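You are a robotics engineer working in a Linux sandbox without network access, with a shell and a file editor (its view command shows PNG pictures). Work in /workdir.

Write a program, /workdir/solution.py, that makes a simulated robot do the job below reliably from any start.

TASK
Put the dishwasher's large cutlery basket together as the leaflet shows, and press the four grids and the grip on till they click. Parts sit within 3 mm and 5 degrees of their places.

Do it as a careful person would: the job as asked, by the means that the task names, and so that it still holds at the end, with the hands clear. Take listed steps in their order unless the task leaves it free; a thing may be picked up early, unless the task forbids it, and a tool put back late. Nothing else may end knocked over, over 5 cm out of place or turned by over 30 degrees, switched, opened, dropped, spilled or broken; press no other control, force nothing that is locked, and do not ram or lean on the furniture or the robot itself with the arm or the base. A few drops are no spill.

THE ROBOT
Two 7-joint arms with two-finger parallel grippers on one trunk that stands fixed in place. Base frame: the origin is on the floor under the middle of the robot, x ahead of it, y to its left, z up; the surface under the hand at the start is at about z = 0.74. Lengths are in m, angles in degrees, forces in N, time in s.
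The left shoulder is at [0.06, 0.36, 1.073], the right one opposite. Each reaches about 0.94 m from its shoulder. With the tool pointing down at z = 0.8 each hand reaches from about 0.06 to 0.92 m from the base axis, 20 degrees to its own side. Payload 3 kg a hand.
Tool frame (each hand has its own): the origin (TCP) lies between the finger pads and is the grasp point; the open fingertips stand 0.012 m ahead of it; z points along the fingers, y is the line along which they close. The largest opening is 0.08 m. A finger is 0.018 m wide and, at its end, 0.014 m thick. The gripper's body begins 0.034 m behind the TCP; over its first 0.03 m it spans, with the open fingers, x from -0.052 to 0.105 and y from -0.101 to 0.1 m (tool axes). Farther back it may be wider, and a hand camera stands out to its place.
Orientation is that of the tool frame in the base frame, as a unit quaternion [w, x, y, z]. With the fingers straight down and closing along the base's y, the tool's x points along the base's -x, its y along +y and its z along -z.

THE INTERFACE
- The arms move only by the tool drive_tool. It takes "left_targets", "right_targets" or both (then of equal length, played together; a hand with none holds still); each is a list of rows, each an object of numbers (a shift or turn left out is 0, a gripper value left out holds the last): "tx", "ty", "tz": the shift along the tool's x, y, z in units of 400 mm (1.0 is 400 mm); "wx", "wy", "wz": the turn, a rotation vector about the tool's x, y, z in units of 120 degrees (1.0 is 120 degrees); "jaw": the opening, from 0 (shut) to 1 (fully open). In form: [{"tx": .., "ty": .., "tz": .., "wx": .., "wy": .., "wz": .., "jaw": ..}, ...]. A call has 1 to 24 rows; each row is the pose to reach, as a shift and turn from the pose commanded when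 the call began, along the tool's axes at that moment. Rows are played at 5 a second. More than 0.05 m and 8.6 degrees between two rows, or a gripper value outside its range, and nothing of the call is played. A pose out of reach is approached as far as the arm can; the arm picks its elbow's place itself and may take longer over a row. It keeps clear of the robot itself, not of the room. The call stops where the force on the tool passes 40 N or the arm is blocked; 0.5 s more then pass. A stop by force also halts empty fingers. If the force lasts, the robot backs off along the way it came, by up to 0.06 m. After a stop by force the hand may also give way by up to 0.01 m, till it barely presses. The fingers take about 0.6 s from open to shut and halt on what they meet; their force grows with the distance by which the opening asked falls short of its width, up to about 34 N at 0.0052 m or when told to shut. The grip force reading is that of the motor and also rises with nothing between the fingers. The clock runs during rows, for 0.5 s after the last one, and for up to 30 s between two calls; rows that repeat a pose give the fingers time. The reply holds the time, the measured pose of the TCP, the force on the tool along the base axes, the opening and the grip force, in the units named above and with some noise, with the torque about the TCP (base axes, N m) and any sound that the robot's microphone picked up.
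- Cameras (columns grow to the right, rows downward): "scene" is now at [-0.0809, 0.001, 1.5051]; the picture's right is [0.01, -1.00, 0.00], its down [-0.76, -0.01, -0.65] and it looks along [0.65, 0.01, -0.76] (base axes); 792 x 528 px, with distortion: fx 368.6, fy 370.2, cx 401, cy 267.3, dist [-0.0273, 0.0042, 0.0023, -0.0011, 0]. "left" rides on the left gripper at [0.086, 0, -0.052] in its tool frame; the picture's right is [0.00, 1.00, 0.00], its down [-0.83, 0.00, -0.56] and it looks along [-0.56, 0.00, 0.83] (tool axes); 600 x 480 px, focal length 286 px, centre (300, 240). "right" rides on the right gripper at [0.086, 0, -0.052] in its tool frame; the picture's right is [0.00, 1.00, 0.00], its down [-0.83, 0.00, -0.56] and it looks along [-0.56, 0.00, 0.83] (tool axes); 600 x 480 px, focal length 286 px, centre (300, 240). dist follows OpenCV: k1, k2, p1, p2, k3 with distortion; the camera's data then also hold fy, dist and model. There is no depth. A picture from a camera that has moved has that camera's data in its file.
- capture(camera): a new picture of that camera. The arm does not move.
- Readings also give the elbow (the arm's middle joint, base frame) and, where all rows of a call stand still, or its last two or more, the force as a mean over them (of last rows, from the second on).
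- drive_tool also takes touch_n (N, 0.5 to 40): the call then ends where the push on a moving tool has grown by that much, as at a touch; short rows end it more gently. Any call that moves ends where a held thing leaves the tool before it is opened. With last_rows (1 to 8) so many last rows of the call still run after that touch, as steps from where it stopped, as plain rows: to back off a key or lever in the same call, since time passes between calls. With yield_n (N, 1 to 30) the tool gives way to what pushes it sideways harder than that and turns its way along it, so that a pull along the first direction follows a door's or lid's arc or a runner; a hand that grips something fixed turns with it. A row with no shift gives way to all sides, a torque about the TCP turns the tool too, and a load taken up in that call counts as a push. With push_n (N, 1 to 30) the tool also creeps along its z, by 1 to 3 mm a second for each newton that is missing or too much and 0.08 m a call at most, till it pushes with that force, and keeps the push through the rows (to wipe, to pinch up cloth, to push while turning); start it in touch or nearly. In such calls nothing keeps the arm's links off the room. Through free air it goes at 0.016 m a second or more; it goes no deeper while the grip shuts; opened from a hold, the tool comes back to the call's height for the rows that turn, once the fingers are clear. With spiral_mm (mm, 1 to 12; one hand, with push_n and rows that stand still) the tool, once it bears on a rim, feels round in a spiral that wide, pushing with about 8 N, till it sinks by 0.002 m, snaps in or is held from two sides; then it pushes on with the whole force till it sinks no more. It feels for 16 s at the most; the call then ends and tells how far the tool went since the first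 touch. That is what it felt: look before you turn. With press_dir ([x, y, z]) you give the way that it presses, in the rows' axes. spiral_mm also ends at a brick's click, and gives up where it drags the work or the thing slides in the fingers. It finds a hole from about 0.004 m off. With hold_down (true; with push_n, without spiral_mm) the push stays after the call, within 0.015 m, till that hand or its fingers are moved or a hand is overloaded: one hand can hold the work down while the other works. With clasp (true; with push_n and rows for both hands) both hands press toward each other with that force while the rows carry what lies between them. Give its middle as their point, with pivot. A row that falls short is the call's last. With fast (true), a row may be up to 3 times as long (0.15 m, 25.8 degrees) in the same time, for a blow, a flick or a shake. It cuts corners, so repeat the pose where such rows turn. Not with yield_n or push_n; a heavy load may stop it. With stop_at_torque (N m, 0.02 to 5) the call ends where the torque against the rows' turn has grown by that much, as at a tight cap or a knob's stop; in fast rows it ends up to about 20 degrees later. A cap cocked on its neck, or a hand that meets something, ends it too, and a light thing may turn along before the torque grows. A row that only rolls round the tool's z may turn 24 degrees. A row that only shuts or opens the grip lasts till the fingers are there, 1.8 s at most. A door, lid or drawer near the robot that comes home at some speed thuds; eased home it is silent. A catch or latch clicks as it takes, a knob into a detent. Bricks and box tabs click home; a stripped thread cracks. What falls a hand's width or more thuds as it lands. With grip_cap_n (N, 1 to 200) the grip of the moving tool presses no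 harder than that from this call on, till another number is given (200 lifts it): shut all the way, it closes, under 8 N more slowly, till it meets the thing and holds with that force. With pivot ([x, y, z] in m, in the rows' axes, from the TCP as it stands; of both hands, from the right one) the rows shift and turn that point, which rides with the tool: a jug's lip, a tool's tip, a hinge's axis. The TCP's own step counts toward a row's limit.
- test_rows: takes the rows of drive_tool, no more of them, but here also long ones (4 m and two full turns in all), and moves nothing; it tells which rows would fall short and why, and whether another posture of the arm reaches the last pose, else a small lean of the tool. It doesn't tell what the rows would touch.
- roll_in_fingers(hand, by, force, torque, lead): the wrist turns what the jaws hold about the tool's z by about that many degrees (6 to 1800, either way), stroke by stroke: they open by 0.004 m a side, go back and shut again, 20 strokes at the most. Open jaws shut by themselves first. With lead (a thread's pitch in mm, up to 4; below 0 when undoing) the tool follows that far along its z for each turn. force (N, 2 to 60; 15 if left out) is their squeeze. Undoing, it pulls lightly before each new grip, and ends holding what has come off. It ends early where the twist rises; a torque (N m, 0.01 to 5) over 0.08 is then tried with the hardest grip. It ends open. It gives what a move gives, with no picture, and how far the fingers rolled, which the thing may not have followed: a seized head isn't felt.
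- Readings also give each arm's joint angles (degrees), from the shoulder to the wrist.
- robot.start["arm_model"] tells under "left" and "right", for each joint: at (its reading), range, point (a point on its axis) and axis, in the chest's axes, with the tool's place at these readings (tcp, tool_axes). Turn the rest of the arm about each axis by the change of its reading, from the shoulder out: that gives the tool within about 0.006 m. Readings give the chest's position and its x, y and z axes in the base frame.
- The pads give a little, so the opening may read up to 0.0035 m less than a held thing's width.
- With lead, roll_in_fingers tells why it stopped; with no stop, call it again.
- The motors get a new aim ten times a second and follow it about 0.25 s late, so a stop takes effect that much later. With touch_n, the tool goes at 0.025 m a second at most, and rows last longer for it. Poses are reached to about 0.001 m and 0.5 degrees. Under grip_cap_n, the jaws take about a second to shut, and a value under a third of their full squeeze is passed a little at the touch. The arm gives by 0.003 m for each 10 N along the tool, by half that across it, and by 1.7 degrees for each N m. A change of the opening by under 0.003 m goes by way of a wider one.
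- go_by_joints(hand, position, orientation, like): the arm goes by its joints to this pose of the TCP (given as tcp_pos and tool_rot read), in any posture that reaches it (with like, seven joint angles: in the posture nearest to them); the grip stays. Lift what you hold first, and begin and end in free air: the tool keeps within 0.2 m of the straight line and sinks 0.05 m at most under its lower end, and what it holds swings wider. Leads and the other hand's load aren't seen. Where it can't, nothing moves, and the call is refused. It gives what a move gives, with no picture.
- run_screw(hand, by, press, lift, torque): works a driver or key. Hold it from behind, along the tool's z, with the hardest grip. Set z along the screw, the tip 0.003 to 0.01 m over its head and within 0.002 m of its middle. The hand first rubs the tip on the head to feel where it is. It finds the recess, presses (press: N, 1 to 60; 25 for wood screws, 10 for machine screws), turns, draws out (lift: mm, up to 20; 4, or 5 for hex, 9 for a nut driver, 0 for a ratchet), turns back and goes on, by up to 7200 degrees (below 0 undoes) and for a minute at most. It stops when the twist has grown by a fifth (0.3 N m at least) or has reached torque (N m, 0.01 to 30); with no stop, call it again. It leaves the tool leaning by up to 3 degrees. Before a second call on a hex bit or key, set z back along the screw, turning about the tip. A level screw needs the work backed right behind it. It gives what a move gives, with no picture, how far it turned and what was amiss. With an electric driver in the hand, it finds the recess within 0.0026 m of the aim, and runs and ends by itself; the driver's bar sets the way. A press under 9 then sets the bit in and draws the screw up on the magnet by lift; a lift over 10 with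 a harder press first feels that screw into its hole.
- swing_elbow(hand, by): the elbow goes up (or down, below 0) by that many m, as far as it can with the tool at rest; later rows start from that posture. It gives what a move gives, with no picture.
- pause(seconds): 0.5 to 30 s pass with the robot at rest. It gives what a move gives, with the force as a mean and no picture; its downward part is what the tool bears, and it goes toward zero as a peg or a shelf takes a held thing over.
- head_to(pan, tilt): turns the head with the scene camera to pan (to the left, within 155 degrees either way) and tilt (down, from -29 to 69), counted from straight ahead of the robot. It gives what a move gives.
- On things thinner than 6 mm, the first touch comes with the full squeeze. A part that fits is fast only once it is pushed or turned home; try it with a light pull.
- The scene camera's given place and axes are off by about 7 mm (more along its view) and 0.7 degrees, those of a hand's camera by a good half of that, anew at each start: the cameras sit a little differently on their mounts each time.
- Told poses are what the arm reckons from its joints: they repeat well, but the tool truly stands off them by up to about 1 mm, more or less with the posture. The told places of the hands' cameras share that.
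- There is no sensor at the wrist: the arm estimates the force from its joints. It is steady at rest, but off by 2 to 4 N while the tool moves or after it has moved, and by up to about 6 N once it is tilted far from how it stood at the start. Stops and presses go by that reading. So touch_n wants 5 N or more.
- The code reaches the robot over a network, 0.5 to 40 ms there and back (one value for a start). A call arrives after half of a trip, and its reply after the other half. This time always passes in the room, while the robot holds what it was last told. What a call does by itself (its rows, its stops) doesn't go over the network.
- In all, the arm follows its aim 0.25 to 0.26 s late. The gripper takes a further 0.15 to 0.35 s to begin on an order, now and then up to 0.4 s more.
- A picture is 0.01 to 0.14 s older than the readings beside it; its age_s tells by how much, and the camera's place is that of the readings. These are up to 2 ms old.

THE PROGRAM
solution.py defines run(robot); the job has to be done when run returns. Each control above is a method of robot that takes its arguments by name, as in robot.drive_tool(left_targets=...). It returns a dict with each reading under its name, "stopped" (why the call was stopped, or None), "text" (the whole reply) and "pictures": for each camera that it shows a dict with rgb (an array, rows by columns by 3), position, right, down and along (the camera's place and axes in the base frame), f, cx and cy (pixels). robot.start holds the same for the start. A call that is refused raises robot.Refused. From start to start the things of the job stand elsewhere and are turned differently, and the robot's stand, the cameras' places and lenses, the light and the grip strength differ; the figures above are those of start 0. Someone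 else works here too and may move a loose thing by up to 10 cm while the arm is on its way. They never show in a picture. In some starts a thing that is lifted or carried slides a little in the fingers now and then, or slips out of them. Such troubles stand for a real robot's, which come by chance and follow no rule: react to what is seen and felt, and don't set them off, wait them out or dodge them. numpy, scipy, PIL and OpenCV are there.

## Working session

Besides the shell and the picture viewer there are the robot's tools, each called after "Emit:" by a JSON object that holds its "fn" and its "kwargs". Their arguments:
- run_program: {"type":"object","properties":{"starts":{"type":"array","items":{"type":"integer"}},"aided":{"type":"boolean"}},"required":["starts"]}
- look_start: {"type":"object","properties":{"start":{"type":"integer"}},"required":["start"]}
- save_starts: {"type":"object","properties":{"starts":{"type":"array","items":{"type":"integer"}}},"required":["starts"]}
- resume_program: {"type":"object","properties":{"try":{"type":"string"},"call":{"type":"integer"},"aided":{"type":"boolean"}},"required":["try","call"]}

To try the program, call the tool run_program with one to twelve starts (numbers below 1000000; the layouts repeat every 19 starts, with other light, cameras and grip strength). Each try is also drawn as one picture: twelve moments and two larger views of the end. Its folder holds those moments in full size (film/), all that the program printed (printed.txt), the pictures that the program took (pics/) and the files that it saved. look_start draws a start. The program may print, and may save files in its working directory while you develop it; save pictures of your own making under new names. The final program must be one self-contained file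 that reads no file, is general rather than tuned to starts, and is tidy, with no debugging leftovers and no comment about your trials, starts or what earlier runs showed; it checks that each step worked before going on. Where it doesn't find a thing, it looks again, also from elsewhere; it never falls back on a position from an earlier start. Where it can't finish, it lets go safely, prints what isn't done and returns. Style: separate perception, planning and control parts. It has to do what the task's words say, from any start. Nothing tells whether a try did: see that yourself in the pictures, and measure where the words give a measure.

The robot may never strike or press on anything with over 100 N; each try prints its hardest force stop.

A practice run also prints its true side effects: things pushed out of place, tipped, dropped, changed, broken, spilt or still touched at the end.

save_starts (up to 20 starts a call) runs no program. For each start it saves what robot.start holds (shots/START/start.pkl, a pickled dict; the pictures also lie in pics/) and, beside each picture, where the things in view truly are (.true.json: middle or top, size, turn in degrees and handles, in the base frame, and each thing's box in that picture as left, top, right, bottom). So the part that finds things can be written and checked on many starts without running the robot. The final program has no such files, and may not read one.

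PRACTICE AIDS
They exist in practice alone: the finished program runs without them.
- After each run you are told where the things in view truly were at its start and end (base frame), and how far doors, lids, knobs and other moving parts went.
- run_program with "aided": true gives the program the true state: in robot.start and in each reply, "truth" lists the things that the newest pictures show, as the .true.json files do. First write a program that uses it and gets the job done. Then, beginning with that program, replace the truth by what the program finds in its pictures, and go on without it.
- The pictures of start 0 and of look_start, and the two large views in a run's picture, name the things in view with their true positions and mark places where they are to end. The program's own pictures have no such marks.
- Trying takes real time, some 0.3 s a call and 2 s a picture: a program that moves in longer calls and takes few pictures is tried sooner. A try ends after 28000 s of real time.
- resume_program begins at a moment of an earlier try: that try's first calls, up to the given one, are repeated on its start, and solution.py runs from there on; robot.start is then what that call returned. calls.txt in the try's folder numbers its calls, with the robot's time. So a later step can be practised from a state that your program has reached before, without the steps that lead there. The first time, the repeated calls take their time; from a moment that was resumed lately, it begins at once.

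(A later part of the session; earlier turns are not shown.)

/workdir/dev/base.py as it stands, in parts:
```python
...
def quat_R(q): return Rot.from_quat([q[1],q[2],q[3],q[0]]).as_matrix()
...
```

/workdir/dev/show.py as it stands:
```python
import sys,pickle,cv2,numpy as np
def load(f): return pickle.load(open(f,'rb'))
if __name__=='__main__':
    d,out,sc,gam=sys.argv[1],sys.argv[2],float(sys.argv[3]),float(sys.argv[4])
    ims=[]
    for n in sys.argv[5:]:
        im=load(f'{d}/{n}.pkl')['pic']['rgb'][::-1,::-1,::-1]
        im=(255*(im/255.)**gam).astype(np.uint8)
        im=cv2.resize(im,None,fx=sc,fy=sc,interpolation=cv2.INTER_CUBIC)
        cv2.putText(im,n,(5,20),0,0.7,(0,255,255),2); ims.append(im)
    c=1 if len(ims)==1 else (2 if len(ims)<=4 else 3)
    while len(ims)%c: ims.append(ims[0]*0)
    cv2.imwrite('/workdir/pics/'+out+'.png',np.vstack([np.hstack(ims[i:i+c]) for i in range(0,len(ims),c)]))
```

View /workdir/pics/a.png

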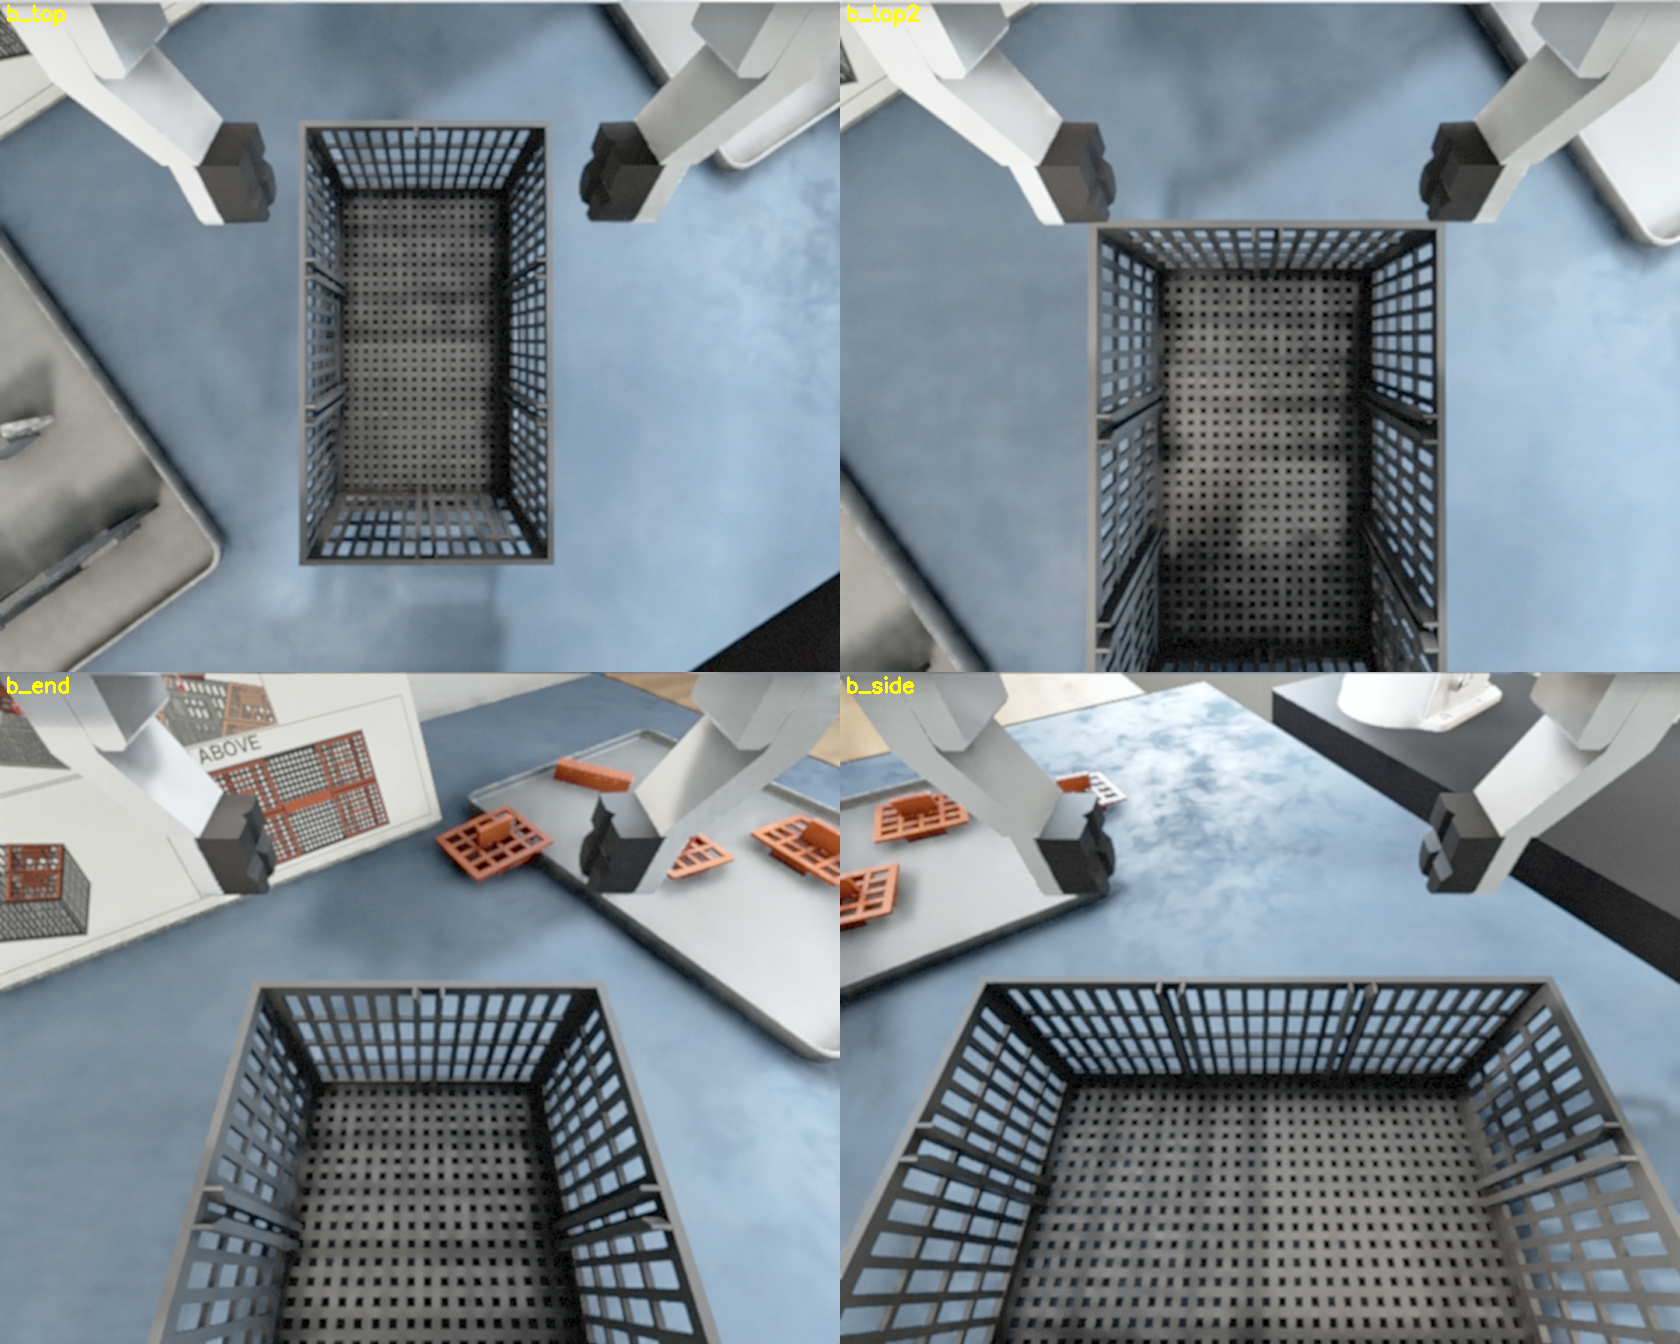

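View /workdir/pics/b.png

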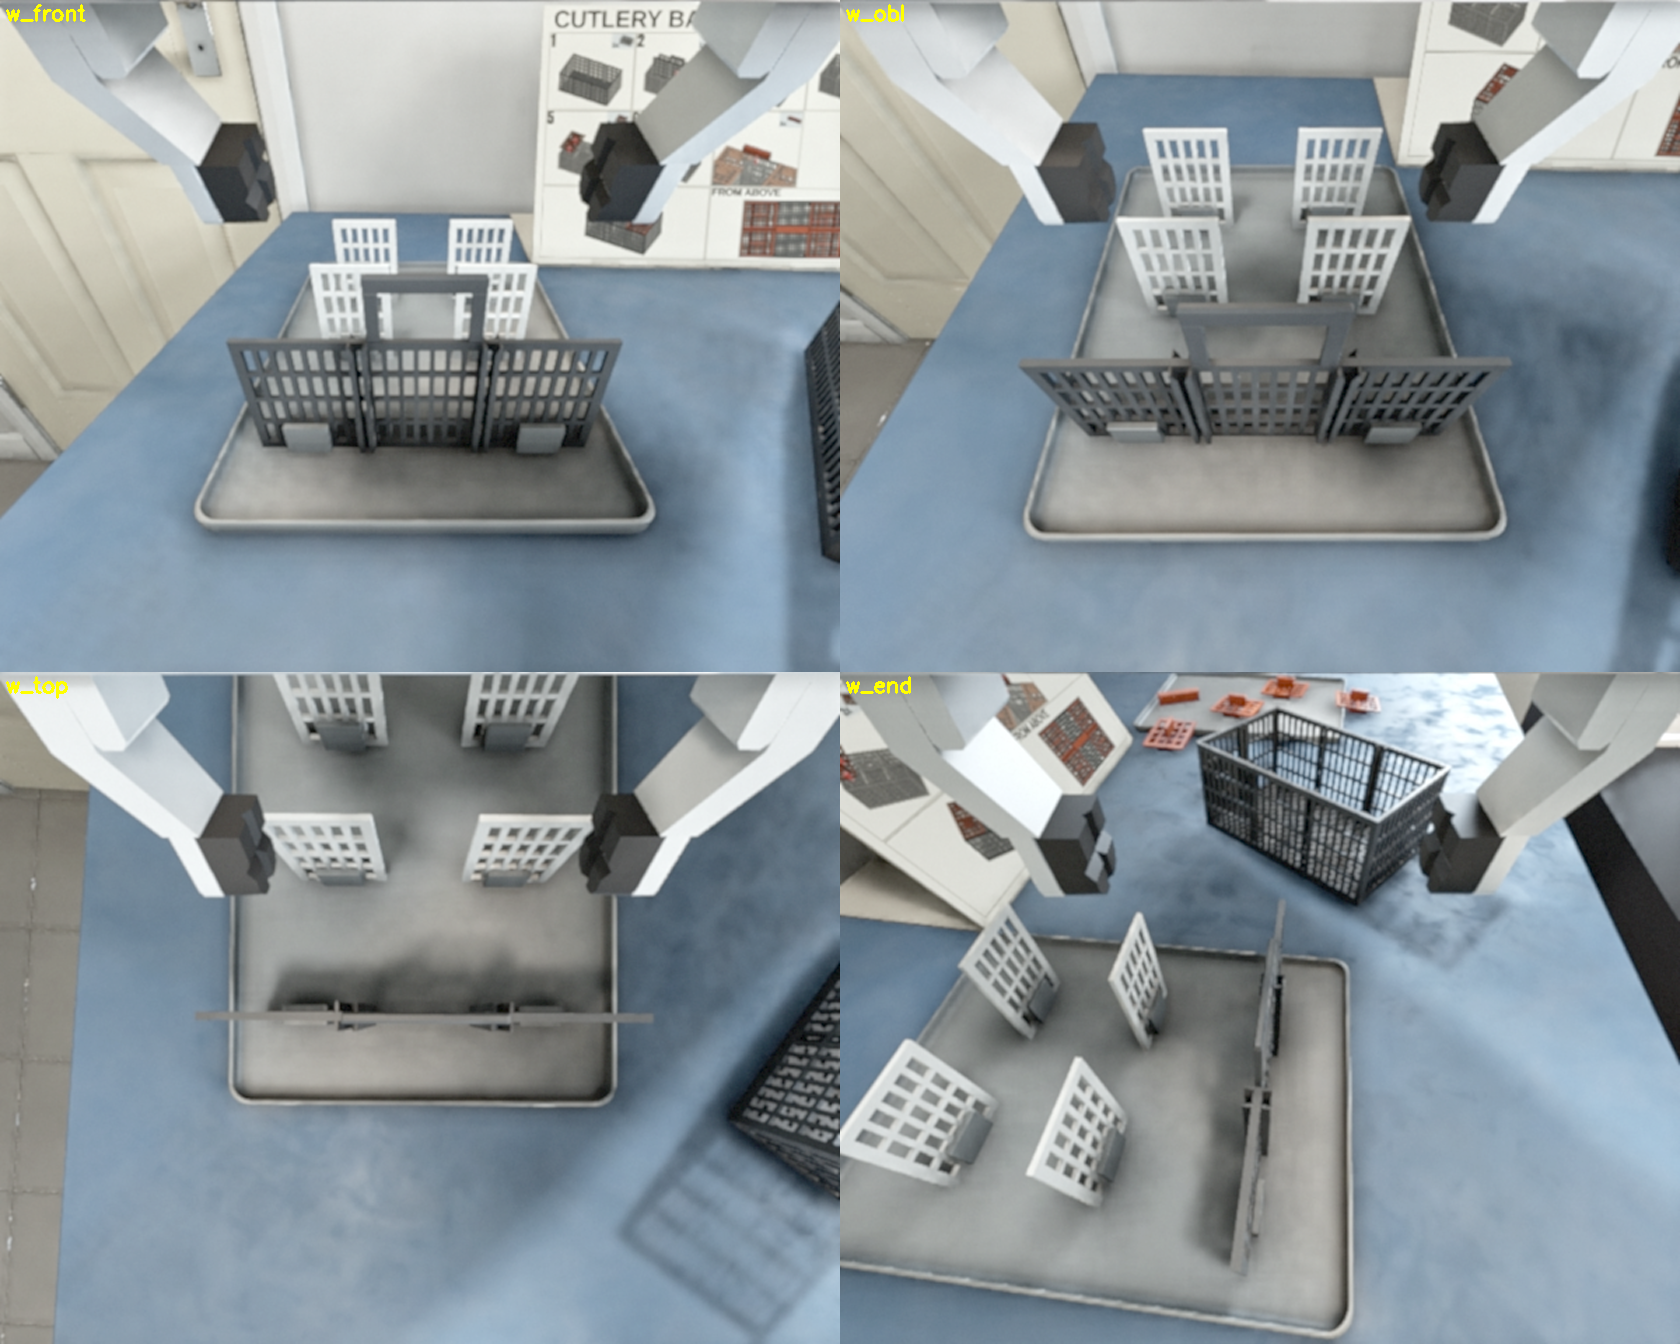

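View /workdir/pics/c.png

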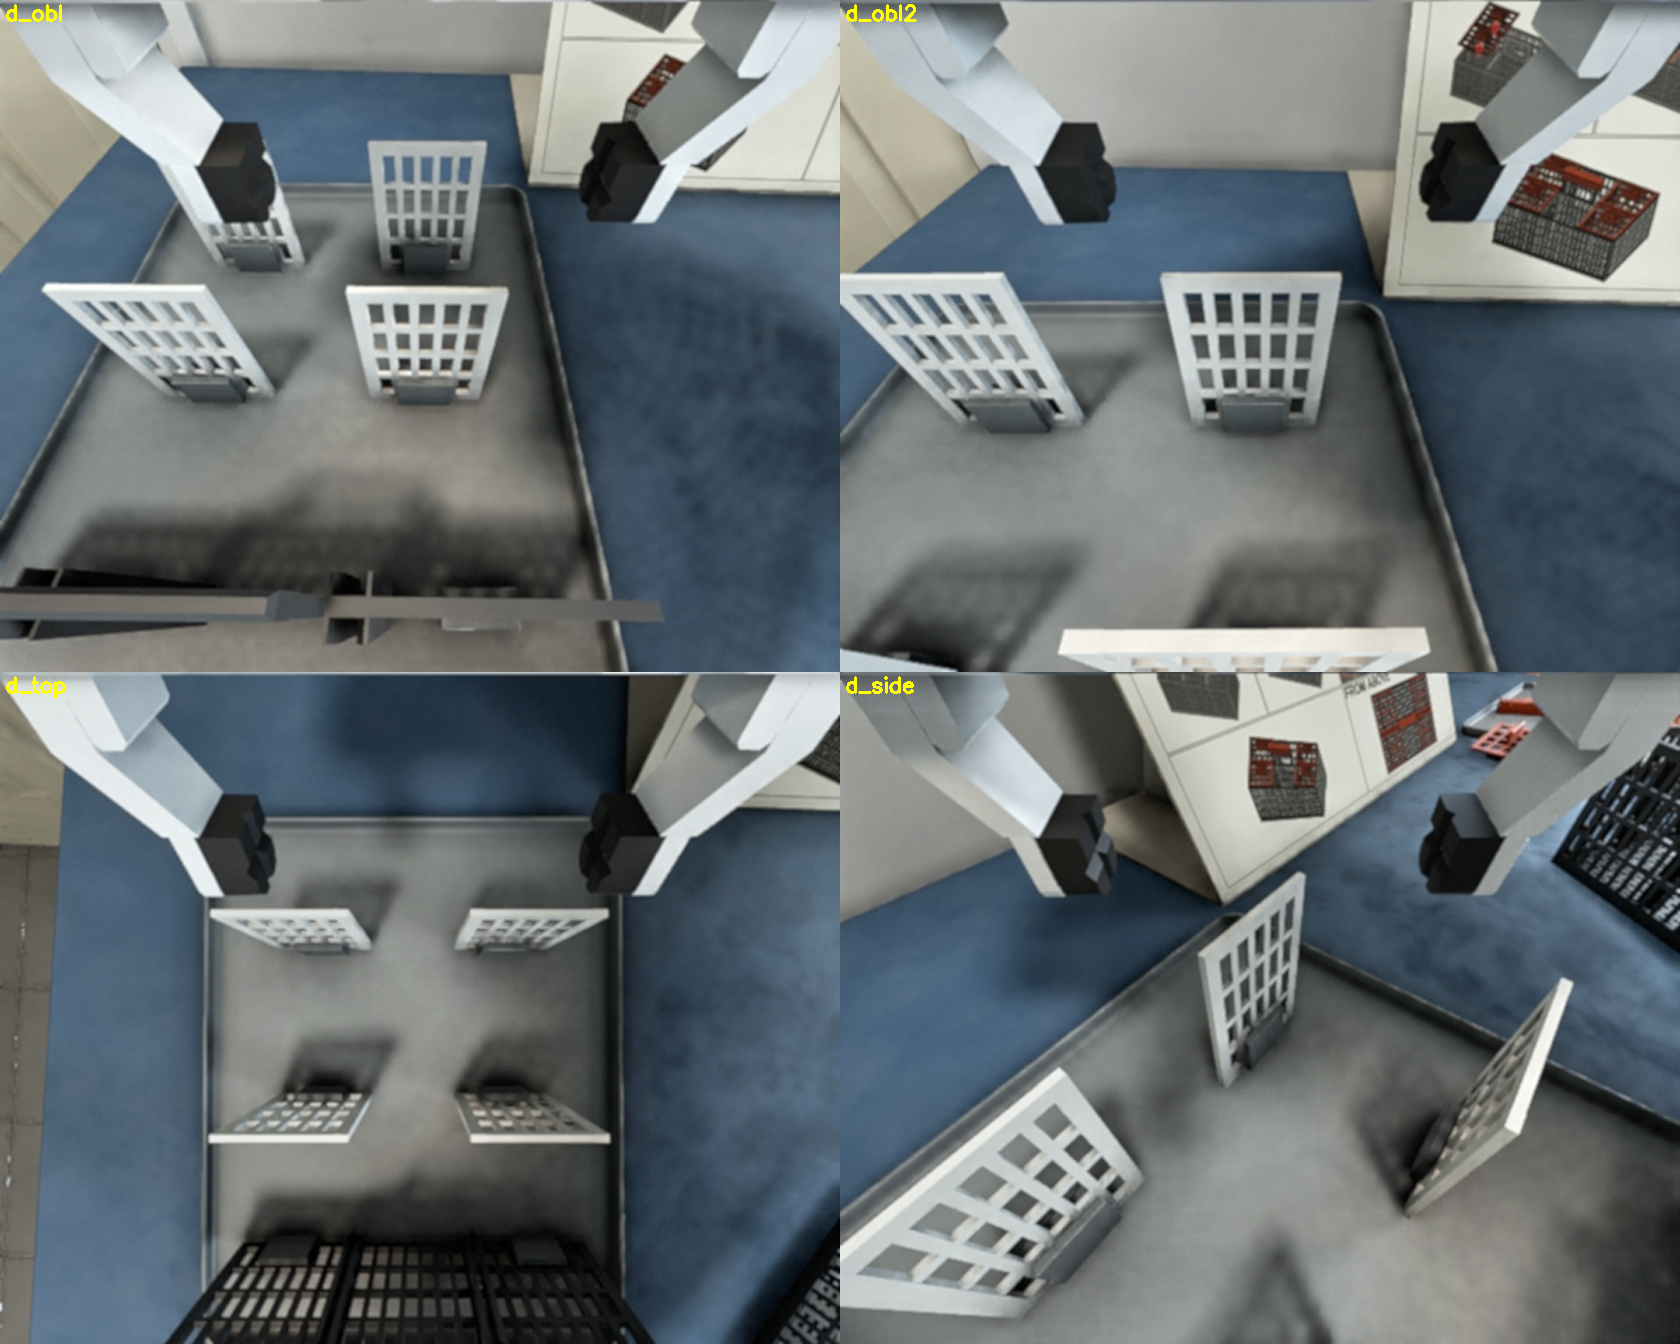

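View /workdir/pics/d.png

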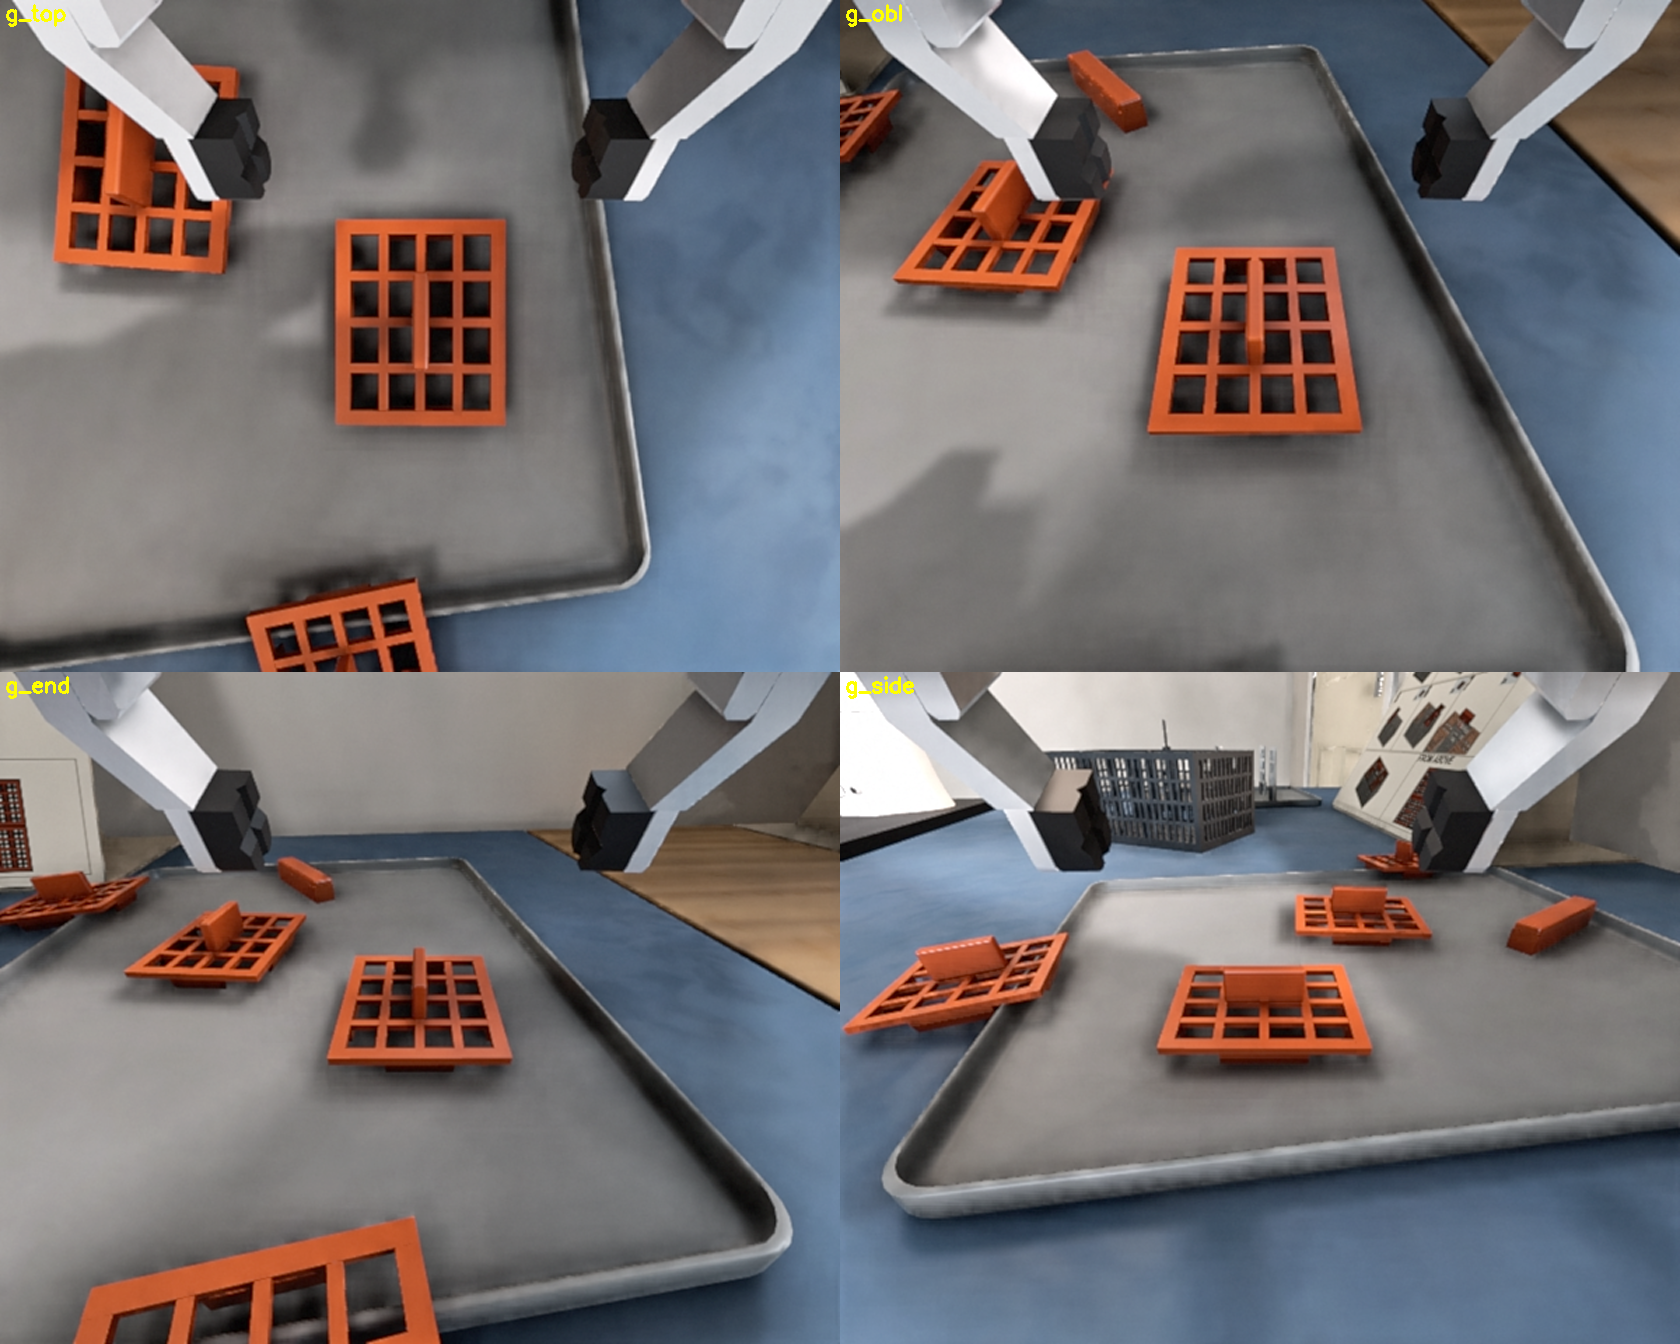

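View /workdir/pics/e.png

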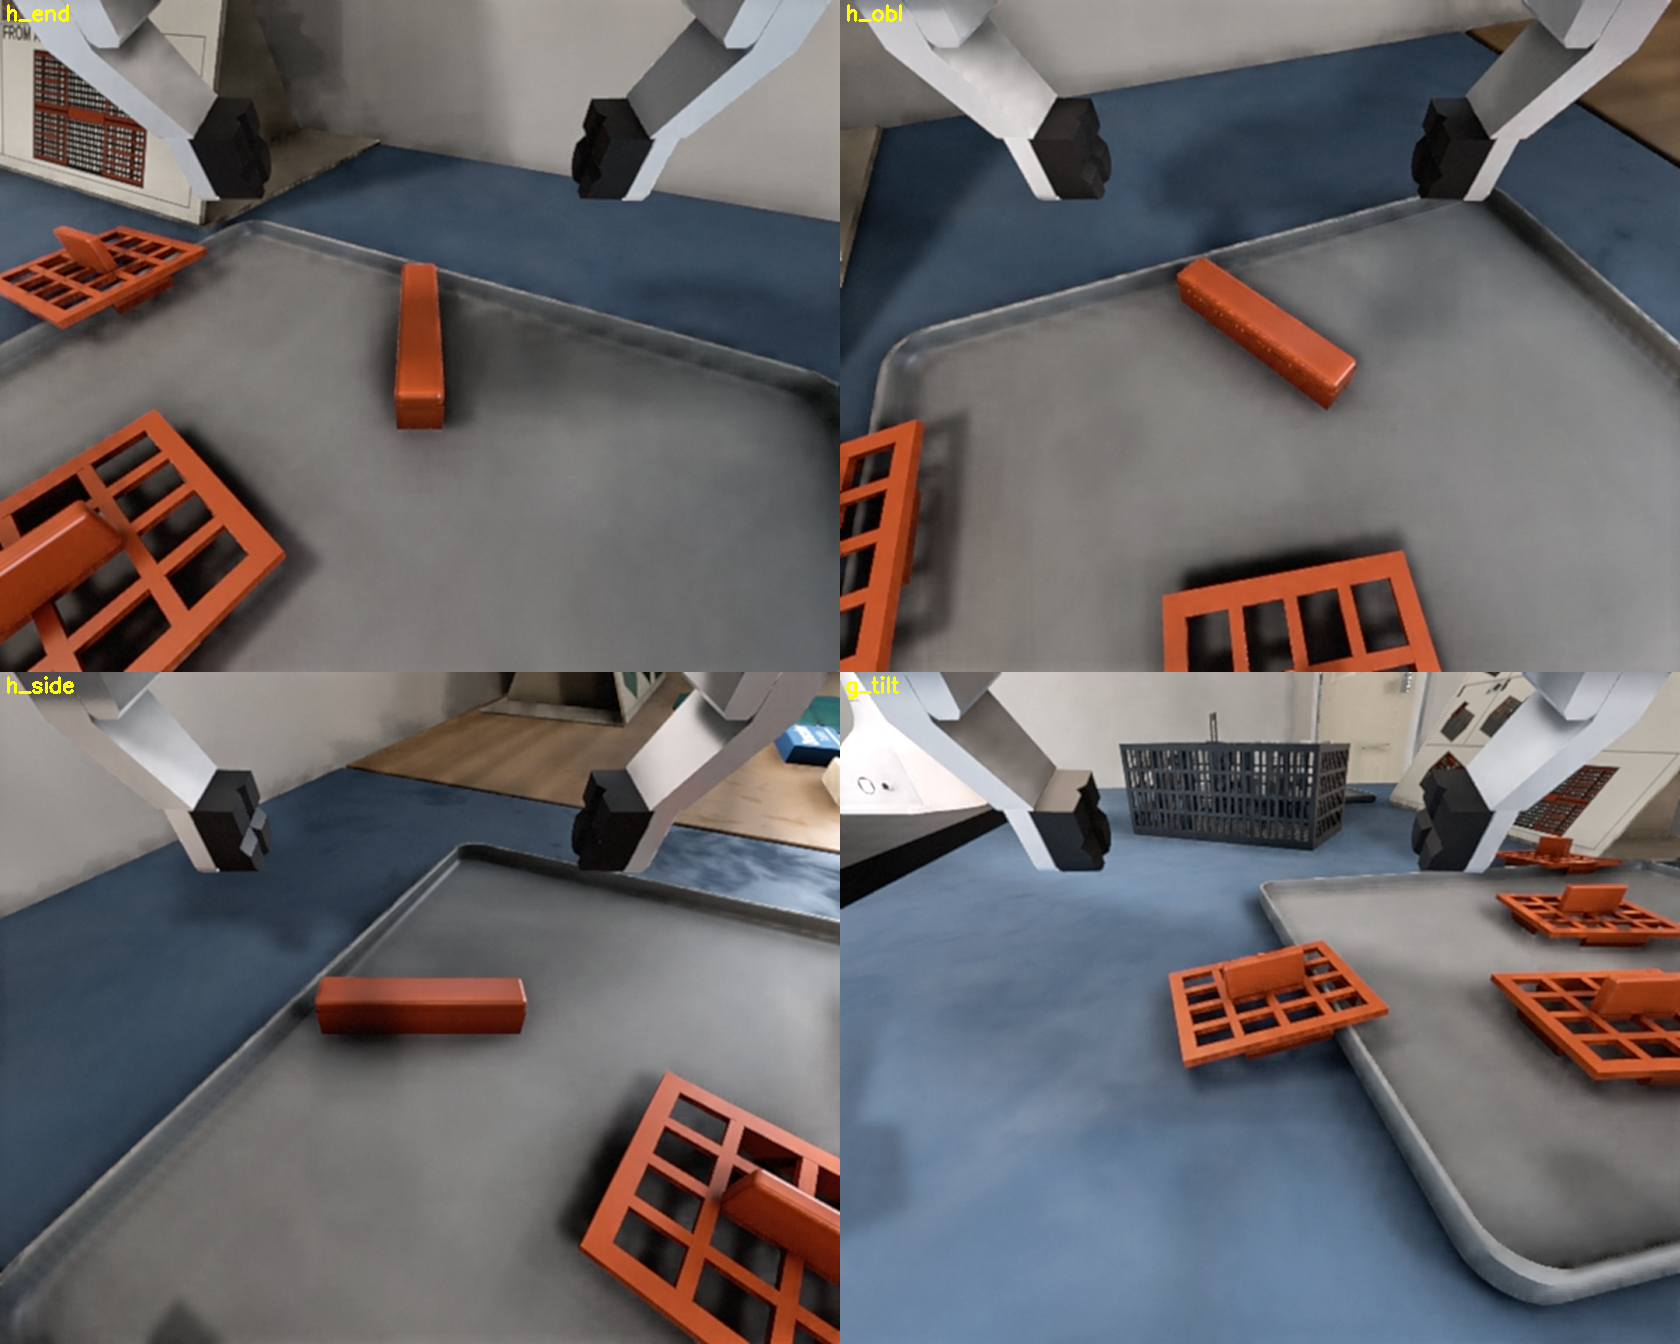

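```bash
cd /workdir/dev
python3 - <<'EOF'
import glob,numpy as np,cv2
from show import load
from base import *
np.set_printoptions(precision=5,suppress=True)
P=[];W=[]
for f in sorted(glob.glob('../runs/004_start0/*.pkl')):
    d=load(f);p=d['pic'];h='left' if f.split('/')[-1][0] in 'bwd' else 'right'
    R=quat_R(d['last'][h+'_tool_rot']);t=np.array(d['last'][h+'_tcp_pos'])
    C=np.c_[p['right'],p['down'],p['along']]
    P.append(R.T@(p['position']-t));W.append((R.T@C)[:,2])
    print(f[-12:],P[-1],W[-1],p['age_s'])
print(np.median(P,0),np.median(W,0))
ims=[]
for n,(x,y) in [('b_top',(200,60)),('b_top2',(165,270)),('g_top',(230,150)),('w_obl',(230,210)),('d_obl2',(225,190)),('b_end',(250,200))]:
    im=load(f'../runs/004_start0/{n}.pkl')['pic']['rgb'][::-1,::-1,::-1]
    c=im[y:y+70,x:x+90]
    if n[0] in 'bw': c=(255*(c/255.)**0.6).astype(np.uint8)
    ims.append(cv2.resize(c,None,fx=6,fy=6,interpolation=cv2.INTER_NEAREST))
cv2.imwrite('../pics/a.png',np.vstack([np.hstack(ims[:3]),np.hstack(ims[3:])]))
EOF
```

```text
t0/b_end.pkl [ 0.08674 -0.00009 -0.05187] [-0.56144  0.00069  0.82755] 0.039
t0/b_obl.pkl [ 0.08676 -0.00005 -0.0515 ] [-0.56231  0.00012  0.827  ] 0.027
0/b_side.pkl [ 0.08675 -0.00058 -0.05225] [-0.56162 -0.00198  0.82741] 0.042
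t0/b_top.pkl [ 0.0865   0.00047 -0.05179] [-0.56041  0.00051  0.82823] 0.053
0/b_top2.pkl [ 0.08672  0.00006 -0.05172] [-0.56158  0.00188  0.82742] 0.03
t0/d_obl.pkl [ 0.08645  0.00045 -0.05168] [-0.56169  0.00076  0.82725] 0.023
0/d_obl2.pkl [ 0.08658  0.00053 -0.05181] [-0.5627  -0.00091  0.82659] 0.027
0/d_side.pkl [ 0.087    0.00013 -0.05169] [-0.56265 -0.00177  0.82675] 0.034
t0/d_top.pkl [ 0.08666  0.00045 -0.05156] [-0.56375  0.00162  0.82599] 0.035
t0/g_end.pkl [ 0.08629 -0.00073 -0.05246] [-0.56103  0.0006   0.82782] 0.049
t0/g_obl.pkl [ 0.08618  0.00004 -0.05283] [-0.5608  -0.00072  0.82785] 0.051
0/g_side.pkl [ 0.08665  0.00033 -0.05275] [-0.56348 -0.00305  0.82615] 0.049
0/g_tilt.pkl [ 0.0867   0.00029 -0.05298] [-0.56239 -0.003    0.82688] 0.021
t0/g_top.pkl [ 0.0867  -0.00039 -0.05248] [-0.56181  0.00008  0.82728] 0.037
t0/h_end.pkl [ 0.08681 -0.00057 -0.0528 ] [-0.56196 -0.00094  0.82717] 0.051
t0/h_obl.pkl [ 0.08665  0.00013 -0.05244] [-0.56182  0.00003  0.82732] 0.033
0/h_side.pkl [ 0.0861  -0.00051 -0.05217] [-0.56128 -0.00074  0.82762] 0.037
t0/w_end.pkl [ 0.08702 -0.00043 -0.05154] [-0.56134 -0.00004  0.82765] 0.041
/w_front.pkl [ 0.08681  0.00037 -0.05182] [-0.5629  -0.00117  0.82647] 0.023
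t0/w_obl.pkl [ 0.08631  0.00031 -0.05169] [-0.56295 -0.00012  0.8266 ] 0.037
t0/w_top.pkl [ 0.08663  0.0003  -0.05183] [-0.56319  0.00028  0.82636] 0.035
[ 0.08666  0.00013 -0.05183] [-0.56182 -0.00004  0.82725]
```

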